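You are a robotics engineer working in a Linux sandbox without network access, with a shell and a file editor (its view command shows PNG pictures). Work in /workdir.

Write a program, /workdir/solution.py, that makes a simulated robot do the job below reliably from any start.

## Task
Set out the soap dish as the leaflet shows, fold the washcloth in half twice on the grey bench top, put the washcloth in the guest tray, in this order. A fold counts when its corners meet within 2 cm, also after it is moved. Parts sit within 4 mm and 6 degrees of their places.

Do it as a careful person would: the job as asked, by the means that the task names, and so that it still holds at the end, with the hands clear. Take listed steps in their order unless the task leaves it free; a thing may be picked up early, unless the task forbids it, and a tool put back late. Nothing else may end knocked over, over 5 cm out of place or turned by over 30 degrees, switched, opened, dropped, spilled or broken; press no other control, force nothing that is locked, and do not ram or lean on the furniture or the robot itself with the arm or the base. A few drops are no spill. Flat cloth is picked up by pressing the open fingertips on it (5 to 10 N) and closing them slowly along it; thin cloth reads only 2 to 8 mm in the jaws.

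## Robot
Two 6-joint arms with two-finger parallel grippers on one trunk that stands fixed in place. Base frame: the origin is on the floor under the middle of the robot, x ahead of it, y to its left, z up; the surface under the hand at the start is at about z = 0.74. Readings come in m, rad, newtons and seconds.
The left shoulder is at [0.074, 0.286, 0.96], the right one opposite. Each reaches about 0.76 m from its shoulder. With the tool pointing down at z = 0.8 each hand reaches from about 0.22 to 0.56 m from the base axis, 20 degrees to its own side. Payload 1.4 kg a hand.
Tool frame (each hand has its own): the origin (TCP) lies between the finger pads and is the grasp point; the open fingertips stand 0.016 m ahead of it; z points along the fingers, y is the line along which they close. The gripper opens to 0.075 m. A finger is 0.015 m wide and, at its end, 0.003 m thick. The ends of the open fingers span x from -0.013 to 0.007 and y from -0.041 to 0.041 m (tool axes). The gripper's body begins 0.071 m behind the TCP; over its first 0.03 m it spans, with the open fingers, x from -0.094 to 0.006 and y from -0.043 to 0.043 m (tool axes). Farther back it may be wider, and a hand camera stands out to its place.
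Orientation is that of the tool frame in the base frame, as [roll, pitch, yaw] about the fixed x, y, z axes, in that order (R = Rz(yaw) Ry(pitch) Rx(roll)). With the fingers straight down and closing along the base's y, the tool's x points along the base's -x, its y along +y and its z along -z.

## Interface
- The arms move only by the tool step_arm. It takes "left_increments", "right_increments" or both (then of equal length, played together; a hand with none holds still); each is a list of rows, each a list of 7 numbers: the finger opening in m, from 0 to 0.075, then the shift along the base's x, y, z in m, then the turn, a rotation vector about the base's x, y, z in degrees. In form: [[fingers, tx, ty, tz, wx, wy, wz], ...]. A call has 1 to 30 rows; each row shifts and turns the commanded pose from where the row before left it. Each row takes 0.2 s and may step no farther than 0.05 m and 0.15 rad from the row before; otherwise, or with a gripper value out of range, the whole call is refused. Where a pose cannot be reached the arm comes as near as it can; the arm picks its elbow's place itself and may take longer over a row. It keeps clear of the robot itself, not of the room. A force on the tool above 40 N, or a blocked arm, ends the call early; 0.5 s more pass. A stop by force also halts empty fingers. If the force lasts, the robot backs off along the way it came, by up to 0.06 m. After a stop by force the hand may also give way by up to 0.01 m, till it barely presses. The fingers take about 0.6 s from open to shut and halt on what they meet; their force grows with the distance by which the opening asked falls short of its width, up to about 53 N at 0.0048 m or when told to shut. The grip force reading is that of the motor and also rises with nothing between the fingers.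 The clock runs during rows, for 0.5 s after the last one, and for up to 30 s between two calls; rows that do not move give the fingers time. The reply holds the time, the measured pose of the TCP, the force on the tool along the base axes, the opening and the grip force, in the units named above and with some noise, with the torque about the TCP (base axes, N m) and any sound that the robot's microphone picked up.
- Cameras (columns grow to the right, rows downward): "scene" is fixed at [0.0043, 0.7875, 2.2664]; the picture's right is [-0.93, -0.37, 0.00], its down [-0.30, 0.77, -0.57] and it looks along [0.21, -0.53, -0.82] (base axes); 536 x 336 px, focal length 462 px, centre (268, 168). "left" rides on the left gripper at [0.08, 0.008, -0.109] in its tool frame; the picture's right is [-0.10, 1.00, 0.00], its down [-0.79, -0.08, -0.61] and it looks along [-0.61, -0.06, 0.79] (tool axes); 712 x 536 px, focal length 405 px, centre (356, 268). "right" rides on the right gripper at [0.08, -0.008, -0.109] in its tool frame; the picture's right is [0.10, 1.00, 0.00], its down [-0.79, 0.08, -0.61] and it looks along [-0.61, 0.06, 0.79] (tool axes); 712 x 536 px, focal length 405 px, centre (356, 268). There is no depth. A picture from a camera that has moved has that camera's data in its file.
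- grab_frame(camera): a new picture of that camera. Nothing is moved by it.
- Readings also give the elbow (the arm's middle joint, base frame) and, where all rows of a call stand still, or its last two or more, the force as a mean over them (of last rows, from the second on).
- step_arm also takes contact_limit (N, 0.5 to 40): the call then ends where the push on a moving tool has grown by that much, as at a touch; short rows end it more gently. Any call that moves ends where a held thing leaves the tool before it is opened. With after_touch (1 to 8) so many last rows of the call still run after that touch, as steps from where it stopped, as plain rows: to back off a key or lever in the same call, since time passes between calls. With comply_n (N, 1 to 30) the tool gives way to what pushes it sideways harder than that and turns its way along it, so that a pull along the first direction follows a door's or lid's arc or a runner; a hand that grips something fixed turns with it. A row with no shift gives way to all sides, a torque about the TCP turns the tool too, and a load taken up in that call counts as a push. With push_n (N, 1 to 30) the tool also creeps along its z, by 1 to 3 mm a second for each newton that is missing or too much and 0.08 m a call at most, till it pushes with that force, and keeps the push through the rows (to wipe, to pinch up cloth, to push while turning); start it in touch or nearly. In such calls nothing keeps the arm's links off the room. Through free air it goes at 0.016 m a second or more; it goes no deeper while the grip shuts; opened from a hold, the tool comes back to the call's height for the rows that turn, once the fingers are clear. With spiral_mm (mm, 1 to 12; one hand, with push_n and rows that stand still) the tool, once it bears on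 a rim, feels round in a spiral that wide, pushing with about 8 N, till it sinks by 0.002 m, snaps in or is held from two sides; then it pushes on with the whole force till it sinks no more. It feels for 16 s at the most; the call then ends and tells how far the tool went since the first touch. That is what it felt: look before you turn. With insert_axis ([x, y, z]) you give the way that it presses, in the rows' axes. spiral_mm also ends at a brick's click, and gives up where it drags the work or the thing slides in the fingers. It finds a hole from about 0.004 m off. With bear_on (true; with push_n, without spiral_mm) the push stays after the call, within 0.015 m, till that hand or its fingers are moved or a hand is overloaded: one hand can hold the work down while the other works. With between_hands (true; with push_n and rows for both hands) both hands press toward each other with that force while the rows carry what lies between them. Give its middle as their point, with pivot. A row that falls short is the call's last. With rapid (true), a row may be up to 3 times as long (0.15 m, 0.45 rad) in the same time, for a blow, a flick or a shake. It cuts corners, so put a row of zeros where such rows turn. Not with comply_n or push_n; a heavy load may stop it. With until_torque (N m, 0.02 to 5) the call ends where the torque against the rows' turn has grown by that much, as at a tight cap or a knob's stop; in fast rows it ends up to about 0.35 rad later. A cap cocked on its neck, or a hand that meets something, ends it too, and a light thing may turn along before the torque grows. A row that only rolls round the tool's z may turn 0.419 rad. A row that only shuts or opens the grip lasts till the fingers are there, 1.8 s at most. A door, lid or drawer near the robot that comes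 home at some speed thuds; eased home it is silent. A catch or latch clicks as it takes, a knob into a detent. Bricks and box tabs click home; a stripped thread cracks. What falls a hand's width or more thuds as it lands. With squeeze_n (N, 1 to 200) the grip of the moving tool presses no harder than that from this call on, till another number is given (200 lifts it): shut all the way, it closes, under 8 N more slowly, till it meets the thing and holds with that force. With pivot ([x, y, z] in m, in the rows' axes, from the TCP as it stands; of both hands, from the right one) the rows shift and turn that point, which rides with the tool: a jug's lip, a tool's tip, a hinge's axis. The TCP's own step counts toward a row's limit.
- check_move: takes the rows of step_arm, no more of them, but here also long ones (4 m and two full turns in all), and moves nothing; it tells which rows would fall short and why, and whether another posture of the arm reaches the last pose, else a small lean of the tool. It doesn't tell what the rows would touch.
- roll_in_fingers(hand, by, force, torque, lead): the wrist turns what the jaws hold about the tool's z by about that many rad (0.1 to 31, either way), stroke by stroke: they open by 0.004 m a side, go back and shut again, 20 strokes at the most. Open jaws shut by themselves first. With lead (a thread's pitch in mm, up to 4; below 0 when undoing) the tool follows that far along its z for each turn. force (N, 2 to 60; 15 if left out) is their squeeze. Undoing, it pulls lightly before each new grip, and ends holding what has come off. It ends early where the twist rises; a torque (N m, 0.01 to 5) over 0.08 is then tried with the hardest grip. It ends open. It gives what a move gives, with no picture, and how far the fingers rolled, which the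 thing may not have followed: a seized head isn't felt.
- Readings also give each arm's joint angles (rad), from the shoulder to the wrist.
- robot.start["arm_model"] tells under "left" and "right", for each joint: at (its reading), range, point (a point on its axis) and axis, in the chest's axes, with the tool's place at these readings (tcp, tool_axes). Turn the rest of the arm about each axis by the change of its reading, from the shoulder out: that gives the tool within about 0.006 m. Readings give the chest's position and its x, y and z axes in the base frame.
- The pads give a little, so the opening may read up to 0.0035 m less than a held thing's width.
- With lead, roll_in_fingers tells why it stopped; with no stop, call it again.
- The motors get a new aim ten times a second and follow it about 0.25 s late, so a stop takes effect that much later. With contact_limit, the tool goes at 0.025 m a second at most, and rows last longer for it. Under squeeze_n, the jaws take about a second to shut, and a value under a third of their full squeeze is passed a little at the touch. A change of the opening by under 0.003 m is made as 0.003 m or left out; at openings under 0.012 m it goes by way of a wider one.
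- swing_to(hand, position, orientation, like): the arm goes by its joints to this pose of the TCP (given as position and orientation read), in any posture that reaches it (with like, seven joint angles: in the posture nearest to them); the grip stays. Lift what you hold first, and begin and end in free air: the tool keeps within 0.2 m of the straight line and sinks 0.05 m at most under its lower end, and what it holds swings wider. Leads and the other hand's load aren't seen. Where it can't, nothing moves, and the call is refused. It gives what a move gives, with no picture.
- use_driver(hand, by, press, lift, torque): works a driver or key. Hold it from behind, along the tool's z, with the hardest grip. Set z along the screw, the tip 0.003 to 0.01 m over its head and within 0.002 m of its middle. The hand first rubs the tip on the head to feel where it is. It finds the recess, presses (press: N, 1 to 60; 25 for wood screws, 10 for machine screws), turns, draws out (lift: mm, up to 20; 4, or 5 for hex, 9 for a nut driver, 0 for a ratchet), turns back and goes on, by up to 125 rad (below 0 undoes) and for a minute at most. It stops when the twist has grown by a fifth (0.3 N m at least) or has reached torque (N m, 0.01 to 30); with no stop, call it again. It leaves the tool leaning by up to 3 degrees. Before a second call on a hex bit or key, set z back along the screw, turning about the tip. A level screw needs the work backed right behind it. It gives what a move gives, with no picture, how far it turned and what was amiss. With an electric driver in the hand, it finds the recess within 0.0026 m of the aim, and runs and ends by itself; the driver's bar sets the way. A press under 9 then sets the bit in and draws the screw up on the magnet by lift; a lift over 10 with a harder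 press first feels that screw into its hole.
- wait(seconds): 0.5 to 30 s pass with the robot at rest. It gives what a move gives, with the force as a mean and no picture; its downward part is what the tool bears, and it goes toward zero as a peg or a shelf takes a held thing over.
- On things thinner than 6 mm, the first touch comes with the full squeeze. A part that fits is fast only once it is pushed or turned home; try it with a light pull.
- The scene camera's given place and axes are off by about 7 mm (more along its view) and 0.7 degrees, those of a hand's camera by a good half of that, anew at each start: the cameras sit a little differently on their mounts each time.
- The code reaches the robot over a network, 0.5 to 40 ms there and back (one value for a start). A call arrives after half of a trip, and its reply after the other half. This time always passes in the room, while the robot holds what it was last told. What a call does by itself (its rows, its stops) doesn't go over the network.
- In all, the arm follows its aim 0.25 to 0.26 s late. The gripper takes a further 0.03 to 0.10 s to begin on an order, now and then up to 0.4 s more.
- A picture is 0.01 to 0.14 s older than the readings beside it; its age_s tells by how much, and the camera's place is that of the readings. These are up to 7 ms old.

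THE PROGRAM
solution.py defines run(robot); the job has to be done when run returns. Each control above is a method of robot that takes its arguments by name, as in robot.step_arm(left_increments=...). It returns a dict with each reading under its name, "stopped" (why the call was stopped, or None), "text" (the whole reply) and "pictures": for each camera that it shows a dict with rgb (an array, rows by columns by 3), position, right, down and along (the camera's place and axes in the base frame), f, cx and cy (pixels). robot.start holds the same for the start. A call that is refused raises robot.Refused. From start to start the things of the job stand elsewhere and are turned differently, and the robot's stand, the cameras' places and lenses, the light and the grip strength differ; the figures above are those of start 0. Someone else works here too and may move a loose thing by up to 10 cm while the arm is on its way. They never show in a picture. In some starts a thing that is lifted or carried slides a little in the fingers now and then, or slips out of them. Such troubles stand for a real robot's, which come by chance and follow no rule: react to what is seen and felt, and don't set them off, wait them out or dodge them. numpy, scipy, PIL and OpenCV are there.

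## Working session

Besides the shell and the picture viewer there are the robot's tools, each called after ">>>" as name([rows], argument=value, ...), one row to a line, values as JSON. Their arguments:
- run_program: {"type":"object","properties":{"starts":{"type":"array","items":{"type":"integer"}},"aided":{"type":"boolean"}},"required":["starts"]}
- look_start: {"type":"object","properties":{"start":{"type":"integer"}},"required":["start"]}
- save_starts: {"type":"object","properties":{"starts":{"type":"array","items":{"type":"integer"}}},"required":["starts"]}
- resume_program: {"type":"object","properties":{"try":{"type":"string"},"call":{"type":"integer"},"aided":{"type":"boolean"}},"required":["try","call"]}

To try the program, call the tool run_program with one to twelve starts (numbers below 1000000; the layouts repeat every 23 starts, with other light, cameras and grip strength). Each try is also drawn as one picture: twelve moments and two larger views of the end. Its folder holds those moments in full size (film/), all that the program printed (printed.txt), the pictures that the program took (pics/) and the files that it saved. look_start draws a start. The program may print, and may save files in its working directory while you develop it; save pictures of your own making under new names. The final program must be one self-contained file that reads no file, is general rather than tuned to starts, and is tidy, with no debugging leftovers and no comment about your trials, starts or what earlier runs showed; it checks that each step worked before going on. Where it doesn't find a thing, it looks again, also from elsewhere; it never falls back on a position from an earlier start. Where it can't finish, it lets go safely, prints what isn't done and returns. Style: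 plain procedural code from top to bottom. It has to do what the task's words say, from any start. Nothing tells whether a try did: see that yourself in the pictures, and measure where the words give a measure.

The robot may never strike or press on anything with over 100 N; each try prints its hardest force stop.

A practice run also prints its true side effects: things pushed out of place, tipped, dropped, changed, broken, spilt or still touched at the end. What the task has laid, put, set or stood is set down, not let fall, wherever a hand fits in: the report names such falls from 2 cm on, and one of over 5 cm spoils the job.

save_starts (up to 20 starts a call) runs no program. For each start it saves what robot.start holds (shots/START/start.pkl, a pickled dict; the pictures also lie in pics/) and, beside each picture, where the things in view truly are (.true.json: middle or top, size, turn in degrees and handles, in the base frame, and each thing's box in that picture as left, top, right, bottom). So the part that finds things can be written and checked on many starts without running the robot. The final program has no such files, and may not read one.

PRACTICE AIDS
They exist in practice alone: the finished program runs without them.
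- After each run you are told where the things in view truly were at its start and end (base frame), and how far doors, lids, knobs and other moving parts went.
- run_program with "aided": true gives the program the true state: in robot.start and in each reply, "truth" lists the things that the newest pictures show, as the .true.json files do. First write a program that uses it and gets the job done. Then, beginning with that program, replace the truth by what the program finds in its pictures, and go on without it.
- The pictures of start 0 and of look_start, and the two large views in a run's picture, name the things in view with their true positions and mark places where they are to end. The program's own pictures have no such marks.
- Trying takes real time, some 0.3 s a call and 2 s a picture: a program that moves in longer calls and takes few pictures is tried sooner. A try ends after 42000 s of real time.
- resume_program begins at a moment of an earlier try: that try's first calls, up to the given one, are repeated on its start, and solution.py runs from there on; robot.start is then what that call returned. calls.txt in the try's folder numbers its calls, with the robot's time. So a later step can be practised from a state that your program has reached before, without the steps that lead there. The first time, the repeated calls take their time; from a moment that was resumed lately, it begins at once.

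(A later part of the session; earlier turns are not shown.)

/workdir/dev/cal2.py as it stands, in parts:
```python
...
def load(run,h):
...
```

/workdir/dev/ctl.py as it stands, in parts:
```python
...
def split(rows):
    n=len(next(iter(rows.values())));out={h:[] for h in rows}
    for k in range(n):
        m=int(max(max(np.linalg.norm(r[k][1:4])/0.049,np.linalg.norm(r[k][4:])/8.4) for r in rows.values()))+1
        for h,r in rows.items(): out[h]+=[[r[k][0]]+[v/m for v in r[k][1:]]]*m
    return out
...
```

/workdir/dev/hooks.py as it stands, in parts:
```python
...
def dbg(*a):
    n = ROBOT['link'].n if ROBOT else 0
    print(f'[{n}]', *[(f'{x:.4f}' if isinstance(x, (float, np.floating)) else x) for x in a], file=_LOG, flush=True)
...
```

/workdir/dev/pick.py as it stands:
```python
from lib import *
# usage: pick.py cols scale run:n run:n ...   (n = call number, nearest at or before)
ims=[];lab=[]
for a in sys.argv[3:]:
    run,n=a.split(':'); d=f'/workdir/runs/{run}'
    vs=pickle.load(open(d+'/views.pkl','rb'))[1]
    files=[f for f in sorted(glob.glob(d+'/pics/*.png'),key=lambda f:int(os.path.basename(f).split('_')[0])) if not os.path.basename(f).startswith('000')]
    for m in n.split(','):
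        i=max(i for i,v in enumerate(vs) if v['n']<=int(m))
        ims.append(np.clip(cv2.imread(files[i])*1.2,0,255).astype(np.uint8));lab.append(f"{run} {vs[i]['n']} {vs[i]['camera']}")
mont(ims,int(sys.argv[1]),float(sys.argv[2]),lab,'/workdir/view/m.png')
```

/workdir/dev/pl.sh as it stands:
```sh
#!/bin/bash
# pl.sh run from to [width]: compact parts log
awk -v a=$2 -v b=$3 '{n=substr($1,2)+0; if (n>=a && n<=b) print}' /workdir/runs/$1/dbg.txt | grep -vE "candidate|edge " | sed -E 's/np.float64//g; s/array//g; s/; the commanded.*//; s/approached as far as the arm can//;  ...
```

```bash
cd /workdir; grep -E "^\[(13[0-9]|14[0-8])\]" runs/031_start38/dbg.txt | cut -c1-200; cd dev; python3 - <<'E'
import pickle
for s,a,b in ((38,100,180),(24,150,200)):
  last=None
  for v in pickle.load(open(f'/workdir/runs/031_start{s}/views.pkl','rb'))[1]:
    if a<=v['n']<=b:
        t=v['truth']['slatted soap rest']; k=(t['centre'],t['yaw'],t['tilt'])
        if k!=last: print(s,v['n'],v['camera'],k)
        last=k
E
python3 pick.py 3 0.7 031_start38:133,148,175 031_start24:182,190,199
```

```text
[133] fits rest left [(0.75, 79), (0.77, 79)]
[141] draw rest left [-0.0899 -0.0036 -0.    ] (0.6775 0.0845 0.7481 | -171.6) [0.6857 0.0811 0.7673] [ 0.6688 -0.2297 -0.7071]
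[142] drawn (0.5989 0.0897 0.7477 | -168.2)
[148] fits rest left [(0.0, 135)]
38 102 right ([0.695, 0.081, 0.751], 3.0, 0)
38 148 left ([0.744, 0.153, 0.751], 0.0, 0)
24 150 right ([0.633, 0.049, 0.751], -159.0, 0)
24 167 left ([0.582, 0.034, 0.751], -159.0, 0)
24 182 right ([0.579, 0.031, 0.767], -159.0, 2)
24 186 right ([0.404, -0.365, 0.797], 91.0, 5)
24 190 right ([0.404, -0.368, 0.78], 91.0, 4)
24 199 right ([0.406, -0.374, 0.771], 91.0, 5)
```

View /workdir/view/m.png

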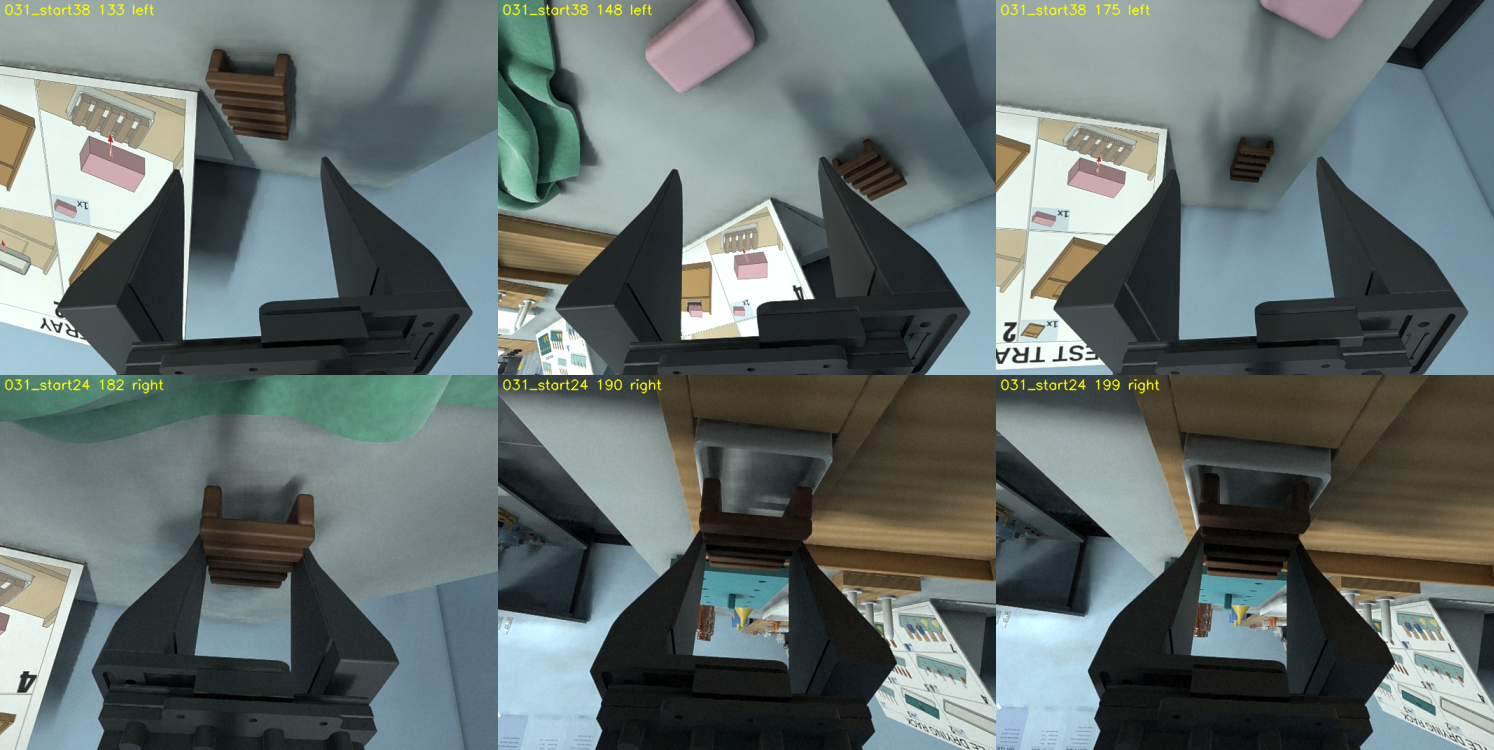

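```bash
cd /workdir; cat > dev/pt.py <<'E'
import sys, re, glob
for run in sys.argv[1:]:
  for d in sorted(glob.glob(f'/workdir/runs/{run}_start*'), key=lambda s: int(s.split('start')[-1])):
    out = []
    for l in open(d + '/dbg.txt'):
        if 'CHECKPOINT parts' in l: break
        m = re.search(r'\] plan (\w+) (.*)', l)
        if m:
            plans = eval(m.group(2).replace('inf', '999')); p = min(plans, key=lambda p: p[0])
            out.append(f"{m.group(1)[0]}:" + ('draw' if p[0] > 900 else f"{p[1][0]}{p[2]}" + ('>' if p[3] else '')))
        m = re.search(r'\] seated (\w+) .*TRUE \[(.*?)\] yaw (\S+) tilt (\S+)', l)
        if m: out.append('=' + ','.join(f'{float(v):.0f}' for v in m.group(2).split()) + (f'/{m.group(4)}' if m.group(4) != '0' else '') + (f'y{float(m.group(3)):.0f}' if abs(float(m.group(3))) > 3 else ''))
    print(d.split('/')[-1].replace('_start', ':'), int(d.split('start')[-1]) % 23, ' '.join(out)[:330].replace(' =', '='))
E
python3 dev/pt.py 031 018
```

```text
031:23 0 d:l5> d:l5> d:r0=-0,-1,0 r:r20=-1,-0,0 s:draw s:r30=-4,-0,0 s:r0=0,-0,0
031:24 1 d:l5> d:r5=-1,-1,0 r:draw r:r35=4,27,65/20y50 s:r30
031:25 2 d:r25=-8,-0,0/5 d:r-20=-1,1,0 r:draw r:l35> r:r-10=-2,-2,0 s:l-5> s:r-10=-2,0,0
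031:27 4 d:r20=0,0,0 r:draw r:l5> r:r5=-1,-2,0 s:r35=-4,-1,0 s:r5=-2,-1,0
031:29 6 d:l5> d:r5=-0,-1,0 r:draw r:l5> r:r5=-0,-2,0 s:l5> s:r5=-0,-1,0
031:30 7 d:l5> d:r5=0,0,0 r:l10> r:l10> r:r5=1,0,0 s:r-10=0,2,0
031:31 8 d:r20=0,0,0 r:l15> r:l15> r:r5 r:r5=2,0,0 s:r35=-3,-1,0 s:r5
031:34 11 d:r15=1,1,0 r:r30=-0,2,0 s:l35> s:r10=-0,1,0
031:35 12 d:l5> d:r5=-0,-0,0 r:l15> r:r5=-1,-2,0 s:l5> s:r5=-0,-0,0
031:38 15 d:r25=-0,-0,0 r:draw r:draw r:draw r:draw r:draw r:draw r:draw s:l5> s:r5=2,0,-22 s:r5=-1,0,-22 s:r5 s:r5 s:r5 s:r5 s:r5 s:r5 s:r5
031:40 17 d:l5> d:r5=0,0,0 r:draw r:l30> r:r5 r:r5 s:l5> s:l5> s:l5> s:r0=148,-174,-31/17y5 s:r5 s:r5
031:45 22 d:l0> d:r5=-0,-1,0 r:l15> r:r5=-1,-1,0 s:l5> s:r5=-2,-2,0
018:2 2 d:r25=-1,1,0 r:draw s:l-5> s:r-15
018:3 3 d:r30=-1,0,0 r:l35> r:r5=1,-1,0 s:l5> s:r5=1,1,0
018:4 4 d:r20=-2,-0,0/5 d:r5=-2,-3,8 d:r5=-3,-4,8 d:r5=-1,0,0 r:draw r:draw r:l5> r:r5=-2,-3,0 s:r35=-8,-1,0=-1,-1,0 s:r5=-1,-2,0
018:5 5 d:l5> d:r5=1,0,0 d:r5=-4,1,0/5 d:r5=-1,0,0 r:l30> r:r5=-3,-1,0 s:l5> s:r5=-3,1,0
018:7 7 d:l5> d:l5> d:r5=0,-1,0/8 d:r5=-6,-2,8 d:r5=-4,-2,8 d:r5=-3,-2,8 r:l10> r:r5=-1,-19,8=0,-21,8 s:r-10
018:9 9 d:l5> d:r10=0,-0,0 r:l5> r:r10=-0,-2,0 s:l5> s:r10=-2,-3,0=0,-0,0 s:r10=-2,-2,0=0,-0,0 s:r10=-2,-1,0
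018:10 10 d:r35=-1,0,0 r:l30> r:r5=-2,1,0 s:r35=-2,2,0
018:11 11 d:r15=1,1,0 r:r30=-0,1,0 s:l35> s:r10=-0,1,0
018:13 13 d:r-20=3,-0,0/5 d:r5=-1,-0,0 r:l5> r:r5=-1,1,0 s:r20=-3,0,0
018:15 15 d:r25=1,3,8 d:r5=-2,-1,0/5 d:r5=-0,1,0 r:draw r:l35> r:r5=-0,-0,0 s:l5> s:r5=2,-1,0
018:16 16 d:l5> d:r5=0,0,0 r:l5> r:r5=-2,0,0 s:r20=4,0,0=0,0,0 d:r5=-1,0,0/5 d:r5=-1,1,0/5 d:r5=0,0,0 d:r5=0,0,0=61,16,-18/19
018:18 18 d:l5> d:r5 d:r5=-0,0,0/5 d:r5=-0,0,0 r:draw r:draw r:draw r:l5> r:r5=-2,-1,0 s:draw s:r35=5,-0,0=-0,-1,0 d:r5=-2,-2,0/10 s:r5=2,4,1/9=-2,-1,0/9 d:r5=1,1,0=3,4,0 s:r5=2,1,0
```

```bash
cd /workdir; dev/pl.sh 031_start40 186 420 150 | grep -vE "tray in view|dish in view|fits " | head -75
```

```text
[186] CHECKPOINT dish call 186 cpu 29.8026
[186] WALL 14 sim 320.6000
[186] plan rest [(inf, 'right', -20, None), (inf, 'left', -20, '(0.3 -0.2 0.7 | 0.0)'), (inf, 'right', -20, '(0.3 -0.2 0.7 | 0.0)')]
[186] draws [(5.1, 'right', [-0.064, 0.0], np.False_), (5.3, 'right', [-0.061, 0.0], np.False_), (5.8, 'left', [-0.046, 0.0], np.False_)]
[197] draw rest right [-0.0 0.0 -0. ] (0.6 -0.0 0.7 | 120.1) [0.6 -0.0 0.7] [0.3 0.1 -0.9]
[198] drawn (0.5 0.0 0.7 | 117.9)
[207] plan rest [(inf, 'right', -20, None), (8.4, 'left', 30, '(0.3 -0.1 0.7 | 135.0)'), (inf, 'right', -20, '(0.3 -0.2 0.7 | 0.0)')]
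[210] take rest (0.5 0.0 0.7 | 120.5) hand (0.5 0.0 0.7 | 120.5)
[214] take rest (0.5 0.0 0.7 | 120.8) hand (0.5 0.0 0.7 | 120.8)
[220] grip at [-1.6 0.3 -3.0] 0.0036
[221] width 0.0467
[224] held rest [-0.1 0.0 3.2] [-0.8 -0.5 0.6]
[227] held rest [0.2 -0.0 0.2] [-0.2 0.1 0.0]
[228] set on bench -0.0006
[230] plan rest [(2.1, 'right', 5, None)]
[235] take rest (0.3 -0.1 0.7 | 134.6) hand (0.3 -0.1 0.7 | 135.4)
[240] take rest (0.3 -0.1 0.7 | 134.4) hand (0.3 -0.1 0.7 | 134.4)
[244] grip at [0.8 0.1 -0.8] 0.0013
[245] width 0.0467
[246] STOP stopped in row 5 (right hand): the held thing left the tool
[257] plan rest [(2.0, 'right', 5, None)]
[261] take rest (0.3 -0.1 0.7 | 134.2) hand (0.3 -0.1 0.7 | 134.3)
[264] take rest (0.3 -0.1 0.7 | 134.4) hand (0.3 -0.1 0.7 | 134.2)
[265] grip at [0.1 1.0 0.9] 0.0015
[266] width 0.0465
[269] held rest [0.6 -0.1 -0.3] [-0.0 -0.8 -0.1]
[270] STOP stopped in row 22 (right hand): the held thing left the tool
[380] CHECKPOINT rest call 380 cpu 43.7432
[380] WALL 27 sim 647.5000
[380] plan soap [(inf, 'right', -20, None), (6.0, 'left', 5, '(0.3 0.1 0.7 | 150.0)'), (inf, 'right', -20, '(0.3 -0.2 0.7 | 0.0)')]
[385] take soap (0.5 0.1 0.7 | 60.4) hand (0.5 0.1 0.7 | 59.9)
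[394] take soap (0.5 0.1 0.7 | 60.1) hand (0.5 0.1 0.7 | 60.7)
[400] grip at [-0.0 0.1 -0.4 ] 0.0006
[401] width 0.0418
[404] held soap [1.2 0.0 -1.4] [0.1 2.0 0.4]
[405] STOP stopped in row 7 (left hand): the held thing left the tool
[415] plan soap [(7.0, 'right', 35, None), (5.9, 'left', 5, '(0.3 0.1 0.7 | 150.0)'), (10.7, 'right', 35, '(0.3 -0.1 0.7 | 90.0)')]
[418] take soap (0.5 0.1 0.7 | 57.9) hand (0.5 0.1 0.7 | -122.2)
```

```bash
cd /workdir; dev/pl.sh 031_start31 140 430 150 | grep -vE "tray in view|dish in view" | awk '{n=substr($1,2)+0; if (n>320 || /plan|STOP|seated/) print}' | head -50
```

```text
[141] seated dish 2 [0.8 0.8 0.7 0.7 0.6 0.7] [0.2 -0.5 0.4] [0.6 0.2 0.1] TRUE [0.3 0. 0. ] yaw 0.0 tilt 0
[142] plan rest [(inf, 'right', -20, None), (4.3, 'left', 15, '(0.2 -0.1 0.7 | 105.0)'), (inf, 'right', -20, '(0.2 -0.1 0.7 | 0.0)')]
[155] STOP stopped in row 5 (left hand): the held thing left the tool
[166] plan rest [(inf, 'right', -20, None), (4.4, 'left', 15, '(0.2 -0.1 0.7 | 105.0)'), (inf, 'right', -20, '(0.2 -0.1 0.7 | 0.0)')]
[185] plan rest [(0.3, 'right', 5, None)]
[200] STOP stopped in row 5 (right hand): the held thing left the tool
[211] plan rest [(0.3, 'right', 5, None)]
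[258] seated rest 2 [0.5 0.1 0.3 0.3 0.3 0.3] [1.9 0.2 -0.1] [0.3 0.1 -0.3] TRUE [2.3 0.1 0. ] yaw -1.0 tilt 0
[259] plan soap [(4.4, 'right', 35, None)]
[303] seated soap 2 [0.6 0.6 0.5 0.6 0.6 0.6] [-2.9 -0.1 0.7] [-0.0 -0.4 -2.2] TRUE [-2.7 -1. 0. ] yaw -2.0 tilt 0
[303] plan soap [(0.3, 'right', 5, None)]
[314] STOP stopped in row 1 (right hand): the held thing left the tool
[321] fits soap right [(0.37, 52), (0.37, 52), (0.16, 43)]
[345] fits soap right [(0.31, 52), (0.37, 52), (0.0, 44)]
[349] fits soap right [(0.02, 52), (0.03, 36), (0.0, 36)]
[352] fits soap right [(0.02, 52), (0.07, 28)]
[355] fits soap right [(0.0, 52), (0.0, 37), (0.03, 39)]
[379] fits soap right [(0.38, 52), (0.4, 52), (0.02, 43)]
[382] fits soap right [(0.04, 52), (0.04, 26)]
[385] fits soap right [(0.0, 52), (0.03, 37), (0.0, 38)]
[388] fits soap right [(0.06, 52), (0.05, 37), (0.03, 39)]
[412] fits soap right [(0.37, 52), (0.22, 45), (0.1, 41)]
[415] fits soap right [(0.06, 34), None, (0.0, 36)]
[418] fits soap right [(0.1, 52), (0.53, 40), (0.15, 40)]
[421] fits soap right [(0.4, 52), (0.31, 52), (0.03, 33)]
[424] fits soap right [(0.38, 52), (0.35, 52), (0.02, 46)]
[427] fits soap right [(0.17, 52), (0.38, 52), (0.04, 52)]
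[428] CHECKPOINT soap call 428 cpu 50.6488
[428] WALL 29 sim 670.9000
[429] CHECKPOINT parts call 429 cpu 50.6538
[429] WALL 29 sim 671.6000
[429] VARIANT {'opening1': 0.045, 'tilt': 55, 'over': 0.003, 'slack': 1.25, 'tow': 0.07, 'take': (60, 0.023, 0.075), 'fly': 60, 'end': 20}
```

```bash
cd /workdir; cat src/30_survey.py; grep -n "^def \|^[A-Z_]* = " src/20_see.py
```

```text
# ------------------------------------------------------------------ looking round

def bearing(hand, point):
    away = point - ARM[hand]["point"][0]
    return np.arctan2(away[1], away[0])


def view_pose(hand, target, distance, axes, above):
    """The pose from which the camera sees the target at this angle above its axis."""
    place, camera_axes = ARM[hand]["camera"]
    return target - axes @ (distance * camera_axes @ [0, -np.sin(above), np.cos(above)] + place), axes


def go_look(hand, target, distance, swing=0.0, lean=-15 * DEG, side=0.0, above=6 * DEG, floor=0.85):
    """Takes a picture of the target from the free pose in reach that is most like the one asked."""
    park(OTHER[hand])
    costs, poses = [], []
    for farther in (0, -0.03, 0.04, 0.08, 0.13, 0.2, 0.3):
        for share in (1, 0.75, 0.5, 0.25, 0):
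            for more in np.arange(-20, 56, 5) * DEG:
                axes = tool_axes(bearing(hand, target) + swing * share, lean + more, side * share)
                pose = view_pose(hand, target, distance + farther, axes, above)
                if pose[0][2] >= floor and 0.16 < pose[0][0] < 0.57 and -27 * DEG < lean + more < 35 * DEG:
                    costs.append((farther / 0.06) ** 2 + ((1 - share) / 0.4) ** 2 + (more / (15 * DEG)) ** 2)
                    poses.append(pose)
    if not poses:
        return None
    costs = np.where(joints_for(hand, poses)[1] > 0.03, costs, np.inf)
    if np.isinf(costs.min()):
        return None
    travel(hand, poses[costs.argmin()], 0.86)
    return still_look(hand)


def still_look(hand):
    """A picture from the hand's camera once the arm has come to rest."""
    for _ in range(3):
        before = hand_pose(hand)
        set_grip(hand, ARM[hand]["grip"], 1)
        if miss(hand, before) < 0.0005:
            break
    return look(hand)


def nearest_hand(point):
    return min(HANDS, key=lambda hand: np.linalg.norm((point - ARM[hand]["point"][0])[:2]))


def turned_like(pose, model):
    """The pose or its half turn, whichever is more like the model."""
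    return pose if pose[1][:, 0] @ model[1][:, 0] > 0 else compose(pose, flat_pose(0, 0, 0, np.pi))


def measure(view, name, guess, radius=0.05):
    """Measures a thing that stands upright within radius of the guess; None if it doesn't show there."""
    if view is None:
        return None
    sure = is_calibrated(view["camera"])
    spread = np.r_[0.01, 0.01, 0.004, DEG, DEG, 5 * DEG] * (1 if sure else [2, 2, 4, 4, 4, 1])
    starts = [guess] + [turned_like(pose, guess) for pose in candidates([view], name, 2, guess[0], radius, guess[0][2])]
    if name == "tray" and name not in THINGS:
        starts += [compose(pose, flat_pose(0, 0, 0, np.pi)) for pose in starts]
    search = 0.02 if name == "tray" and not sure else 0.007
    others = {other: pose for other, pose in THINGS.items() if other not in (name, "tray")
              and np.linalg.norm(pose[0] - guess[0]) > 0.04}
    return best_fit(view, name, starts, spread, search, others, 0.42 if name == "rest" else 0.5, 150 if name == "tray" else 30)


def sight(hand, name, guess, distance, *angles, **options):
    """Goes to look at a thing on the bench, and notes it if it is there."""
    view = go_look(hand, guess[0] + 0.01 * UP, distance, *angles, **options)
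    found = measure(view, name, guess, 0.07)
    if found:
        note_sight(view, name, found)
    return found and view


def overview(hand, shift=0.0):
    """Pictures of this hand's half of the work place."""
    side = 1 if hand == "left" else -1
    views = [go_look(hand, np.array([x, side * y, BENCH_Z]), distance, swing * side + shift, lean, above=14 * DEG, floor=0.89)
             for x, y, distance, swing, lean in ((0.27, 0.15, 0.33, -0.3, -0.4), (0.50, 0.26, 0.43, 0.0, 0.0),
                                                 (0.55, 0.0, 0.45, 0.2, 0.1))]
    return [view for view in views if view]


def confirm(name, guess):
    """Whether the thing stands at the guess, in two pictures from different sides."""
    hand = "right" if name == "tray" else nearest_hand(guess[0])
    distance, floor = (0.32, 0.85) if name == "tray" else (0.23, 0.82)
    known = THINGS.pop(name, None), MARKS.pop(name, None), len(SIGHTS)
    if known[1] and apart(known[0], guess) < 0.01:
        THINGS[name], MARKS[name] = known[:2]
    if sight(hand, name, guess, distance, -20 * DEG, floor=floor):
        mark = MARKS[name]
        for swing in (40 * DEG, -55 * DEG):
            if sight(hand, name, THINGS[name], distance, swing, floor=floor) and MARKS[name] is mark:
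                return True
    del SIGHTS[known[2]:]
    THINGS.pop(name, None)
    MARKS.pop(name, None)
    return False


def find(name, views=()):
    """Looks for a thing on the bench: where it was, in these views, then in new ones from elsewhere."""
    if name in THINGS and confirm(name, levelled(THINGS[name], BENCH_Z)):
        return True
    for shift in (None, 0.0, 0.6, -0.6):
        if shift is not None:
            views = overview("left", shift) + overview("right", shift) + [look("scene")]
        for guess in candidates(views, name, 4) if views else []:
            if confirm(name, guess):
                return True
    return False


def bench_edge(views, axis, inner, outer, across):
    """The first long straight edge of the grey top on the way from inner to outer along this axis."""
    along = np.arange(inner, outer, np.sign(outer - inner) * CELL)
    grid = np.stack(np.meshgrid(along, np.arange(*across, CELL), indexing="ij"), -1)[..., ::1 - 2 * axis]
    total, weight = 0.0, 15.0
    for view in views:
        light, shown = from_above(view, view["log"], BENCH_Z, grid)
        grey = from_above(view, colourful(view), BENCH_Z, grid)[0] < 0.12
        shown = (shown[4:] > 0) & (shown[:-4] > 0) & grey[:-4]
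        step = np.clip((light[4:] - light[:-4]) / 0.2, -1, 1) * shown[..., None]
        total, weight = total + abs(step.sum(1)).max(1), weight + shown.sum(1)
    score = ndimage.gaussian_filter1d(total / weight, 1.5)
    peaks = (score == ndimage.maximum_filter1d(score, 15)) & (score > 0.65 * score.max())
    dbg("edge", axis, along[2:-2][peaks], score[peaks], score[:max(1, peaks.argmax() - 8)].max())
    return along[2 + peaks.argmax()]


def beside(name):
    """For each cell of the grid, about how far it lies outside a thing."""
    position, axes = THINGS[name]
    return (abs((GRID - position[:2]) @ axes[:2, :2]) - SHAPES[name]["size"][:2] / 2).max(2)


def map_bench(views):
    """Notes the bench top's edges, and the cells on which something coloured other than the known things lies."""
    total, weight = 0.0, 0.01
    for view in views:
        colour, shown = from_above(refresh(view), colourful(view), BENCH_Z + 0.005)
        total, weight = total + shown * (colour > 0.15), weight + shown
    BENCH["taken"] = (total / weight > 0.6) & (np.min([beside(name) for name in THINGS], axis=0) > 0.015)
    BENCH["front"] = bench_edge(views, 0, 0.38, 0.12, (-0.45, 0.2))
    BENCH["left"] = bench_edge(views, 1, 0.15, 0.55, (BENCH["front"] + 0.02, 0.75))


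def survey():
    """Calibrates the cameras and arms on the tray and the parts, and finds the bench top's edges."""
    views = {hand: overview(hand) for hand in HANDS}
    park("right")
    scene = look("scene")
    for hand in HANDS:
        calibrate_camera(hand, views[hand])
    if not find("tray", [refresh(view) for view in views["left"] + views["right"]] + [scene]):
        return False
    for hand, stands in (("right", ((0.30, 45, 10, 12), (0.26, 0, 10, -15), (0.28, -50, 0, 0), (0.33, -40, -25, 12))),
                         ("left", ((0.42, 0, -20, 0), (0.36, 25, -10, 12), (0.34, -35, -10, -12), (0.28, -10, 0, 0)))):
        for distance, *angles in stands:
            view = sight(hand, "tray", THINGS["tray"], distance, *np.array(angles) * DEG, floor=0.88 if hand == "left" else 0.85)
            views[hand] += [view] if view else []
    for hand in HANDS:
        calibrate_camera(hand, views[hand])
    calibrate()
    views = views["left"] + views["right"]
    map_bench(views)
    for name in PARTS:
        if not find(name, [refresh(view) for view in views] + [scene]):
            return False
    for hand in HANDS:
        for name in PARTS:
            if hand != nearest_hand(THINGS[name][0]):
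                sight(hand, name, THINGS[name], 0.25, floor=0.85)
    map_bench(views)
    return True
6:FINGER_CUTS = [(0.016, 0.0065, -0.008, 0.003), (-0.013, 0.006, -0.029, 0.007),
8:APEX = np.array([0.0062, 0.0388, 0.0150])   # the corner of an open fingertip that the camera sees on top
11:def project(view, points):
16:def on_plane(view, pixels, z):
21:def sample(image, pixels):
27:def gripper_mask(view, hand, width):
41:def make_view(picture, camera):
51:def refresh(view):
60:def look(camera):
64:def shade(view, weights):
68:def fingertip_pixel(view, guess):
85:def calibrate_camera(hand, views):
116:def edge_points(a, b, faces, weights, radius=0.0, crease=False):
124:def ring_points(half, y, z, level, facing, weights, radius=0.0, trim=0.0, crease=False):
135:def block_points(size, weights, radius, corner):
145:def shape(size, boxes, points, tone, period):
151:def tray_shape(w=0.103, n=0.142, h=0.026, wall=0.006, pocket=(0.0485, 0.030)):
168:def dish_shape(n=0.0475, w=0.029, h=0.0185, wall=0.0028, radius=0.001, corner=0.004):
176:def rest_shape(n=0.042, w=0.0235, h=0.022, runner=0.0078, step=0.014, slat=0.0092, pitch=0.01875, radius=0.0008):
188:def soap_shape(n=0.0372, w=0.0218, h=0.026, radius=0.0065):
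193:SHAPES = {"tray": tray_shape(), "dish": dish_shape(), "rest": rest_shape(), "soap": soap_shape()}
194:PARTS = ("dish", "rest", "soap")
199:BLOOM = 0.4   # pixels by which blur moves an edge to its dark side, for each unit of its steepness
202:def rays_hit(boxes, eye, points, near, far):
210:def visible_edges(view, name, pose, others):
239:def edge_profiles(view, name, pose, others, reach):
260:def edge_offsets(steps, fall, bloom, reach):
269:def best_shift(view, name, pose, spread, search, others):
286:def fit(view, name, pose, spread, search=0.006, others=None):
315:def best_fit(view, name, starts, spread, search, others, share, count):
325:CELL = 0.002
328:def grid_over(low, high, cell=CELL):
332:GRID = grid_over((0.12, -0.70), (0.86, 0.56))
335:def bench_margin(points):
340:def from_above(view, image, z, grid=GRID):
351:def colourful(view):
358:def evidence(views, name, level, grid):
379:def template(name, yaw):
391:def candidates(views, name, count, middle=(0.47, -0.05), radius=0.5, level=BENCH_Z):
411:def is_calibrated(hand):
415:def note_sight(view, name, found):
429:def levelled(pose, z):
433:def calibrate():
```

```bash
cd /workdir; dev/pl.sh 031_start40 415 800 130 | grep -E "plan|STOP|seated|width|set on" | head -30; cd dev; python3 - <<'E'
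import pickle
for s in (40,):
  last={}
  for v in pickle.load(open(f'/workdir/runs/031_start{s}/views.pkl','rb'))[1]:
    for n in ('slatted soap rest','soap bar'):
        t=v['truth'].get(n)
        if not t: continue
        k=(t['centre'],t['yaw'],t['tilt'])
        if k!=last.get(n) and v['n']>230: print(s,v['n'],n[-4:],k)
        last[n]=k
E
```

```text
[415] plan soap [(7.0, 'right', 35, None), (5.9, 'left', 5, '(0.3 0.1 0.7 | 150.0)'), (10.7, 'right', 35, '(0.3 -0.1 0.7 | 90.0)')
[424] width 0.0418
[428] STOP stopped in row 7 (left hand): the held thing left the tool
[439] plan soap [(6.2, 'right', 35, None), (5.9, 'left', 5, '(0.3 0.1 0.7 | 150.0)'), (9.9, 'right', 35, '(0.3 -0.1 0.7 | 90.0)')]
[453] width 0.0418
[460] set on bench -0.0027
[462] plan soap [(2.3, 'right', 0, None)]
[477] width 0.0418
[485] STOP None ['right hand out of reach, : row 15 (row 15: joint 6 at its end (1 is at the shoulder); short by 0.0 m and 0.1 rad
[486] STOP None ['right hand out of reach, : row 1 (row 1: joint 6 at its end (1 is at the shoulder); short by 0.0 m and 0.1 rad)'
[487] STOP None ['right hand out of reach, : row 1 (row 1: joint 6 at its end (1 is at the shoulder); short by 0.0 m and 0.1 rad)'
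[488] STOP None ['right hand out of reach, : row 1 (row 1: joint 6 at its end (1 is at the shoulder); short by 0.0 m and 0.1 rad)'
[489] STOP None ['right hand out of reach, : row 1 (row 1: joint 6 at its end (1 is at the shoulder); short by 0.0 m and 0.1 rad)'
[490] STOP None ['right hand out of reach, : row 1 (row 1: joint 6 at its end (1 is at the shoulder); short by 0.0 m and 0.1 rad)'
[491] STOP None ['right hand out of reach, : row 1 (row 1: joint 6 at its end (1 is at the shoulder); short by 0.0 m and 0.1 rad)'
[494] STOP None ['right hand out of reach, : row 7 (row 7: joint 6 at its end (1 is at the shoulder); short by 0.0 m and 0.1 rad)'
[495] STOP None ['right hand out of reach, : row 1 (row 1: joint 6 at its end (1 is at the shoulder); short by 0.0 m and 0.1 rad)'
[496] STOP None ['right hand out of reach, : row 1 (row 1: joint 6 at its end (1 is at the shoulder); short by 0.0 m and 0.1 rad)'
[497] STOP None ['right hand out of reach, : row 1 (row 1: joint 6 at its end (1 is at the shoulder); short by 0.0 m and 0.1 rad)'
[498] STOP None ['right hand out of reach, : row 1 (row 1: joint 6 at its end (1 is at the shoulder); short by 0.0 m and 0.1 rad)'
[499] STOP None ['right hand out of reach, : row 1 (row 1: joint 6 at its end (1 is at the shoulder); short by 0.0 m and 0.1 rad)'
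[500] STOP None ['right hand out of reach, : row 1 (row 1: joint 6 at its end (1 is at the shoulder); short by 0.0 m and 0.1 rad)'
[503] STOP None ['right hand out of reach, : row 8 (row 8: joint 6 at its end (1 is at the shoulder); short by 0.0 m and 0.1 rad)'
[504] STOP None ['right hand out of reach, : row 1 (row 1: joint 6 at its end (1 is at the shoulder); short by 0.0 m and 0.1 rad)'
[505] STOP None ['right hand out of reach, : row 1 (row 1: joint 6 at its end (1 is at the shoulder); short by 0.0 m and 0.1 rad)'
[506] STOP None ['right hand out of reach, : row 1 (row 1: joint 6 at its end (1 is at the shoulder); short by 0.0 m and 0.1 rad)'
[507] STOP None ['right hand out of reach, : row 1 (row 1: joint 6 at its end (1 is at the shoulder); short by 0.0 m and 0.1 rad)'
[508] STOP None ['right hand out of reach, : row 1 (row 1: joint 6 at its end (1 is at the shoulder); short by 0.0 m and 0.1 rad)'
[509] STOP None ['right hand out of reach, : row 1 (row 1: joint 6 at its end (1 is at the shoulder); short by 0.0 m and 0.1 rad)'
[512] STOP None ['right hand out of reach, : row 7 (row 7: joint 6 at its end (1 is at the shoulder); short by 0.0 m and 0.1 rad)'
40 235 rest ([0.346, -0.18, 0.751], -46.0, 0)
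40 249 rest ([0.355, -0.172, 0.751], -46.0, 0)
40 269 rest ([0.359, -0.171, 0.781], -46.0, 0)
40 272 rest ([0.506, -0.316, 0.76], 28.0, 5)
40 404  bar ([0.537, 0.144, 0.774], -120.0, 1)
40 407  bar ([0.514, 0.143, 0.753], -123.0, 0)
40 427  bar ([0.511, 0.144, 0.775], -123.0, 1)
40 430  bar ([0.507, 0.147, 0.753], -124.0, 0)
40 456  bar ([0.506, 0.147, 0.777], -124.0, 0)
40 459  bar ([0.348, 0.1, 0.782], 150.0, 2)
40 467  bar ([0.347, 0.101, 0.753], 149.0, 0)
40 480  bar ([0.345, 0.098, 0.774], 149.0, 1)
40 484  bar ([0.59, -0.365, 0.816], 90.0, 5)
40 493  bar ([0.447, -0.494, 0.793], 99.0, 8)
40 502  bar ([0.42, -0.514, 0.794], 96.0, 7)
40 511  bar ([0.414, -0.516, 0.799], 96.0, 1)
40 520  bar ([0.408, -0.517, 0.803], 94.0, 4)
40 529  bar ([0.407, -0.518, 0.805], 92.0, 9)
40 538  bar ([0.406, -0.515, 0.796], 90.0, 13)
40 542  bar ([0.406, -0.515, 0.779], 90.0, 12)
40 551  bar ([0.409, -0.527, 0.778], 89.0, 11)
40 560  bar ([0.41, -0.523, 0.775], 93.0, 8)
40 570  bar ([0.406, -0.526, 0.773], 96.0, 8)
40 579  bar ([0.408, -0.523, 0.777], 95.0, 8)
40 584  bar ([0.415, -0.517, 0.763], 94.0, 17)
```

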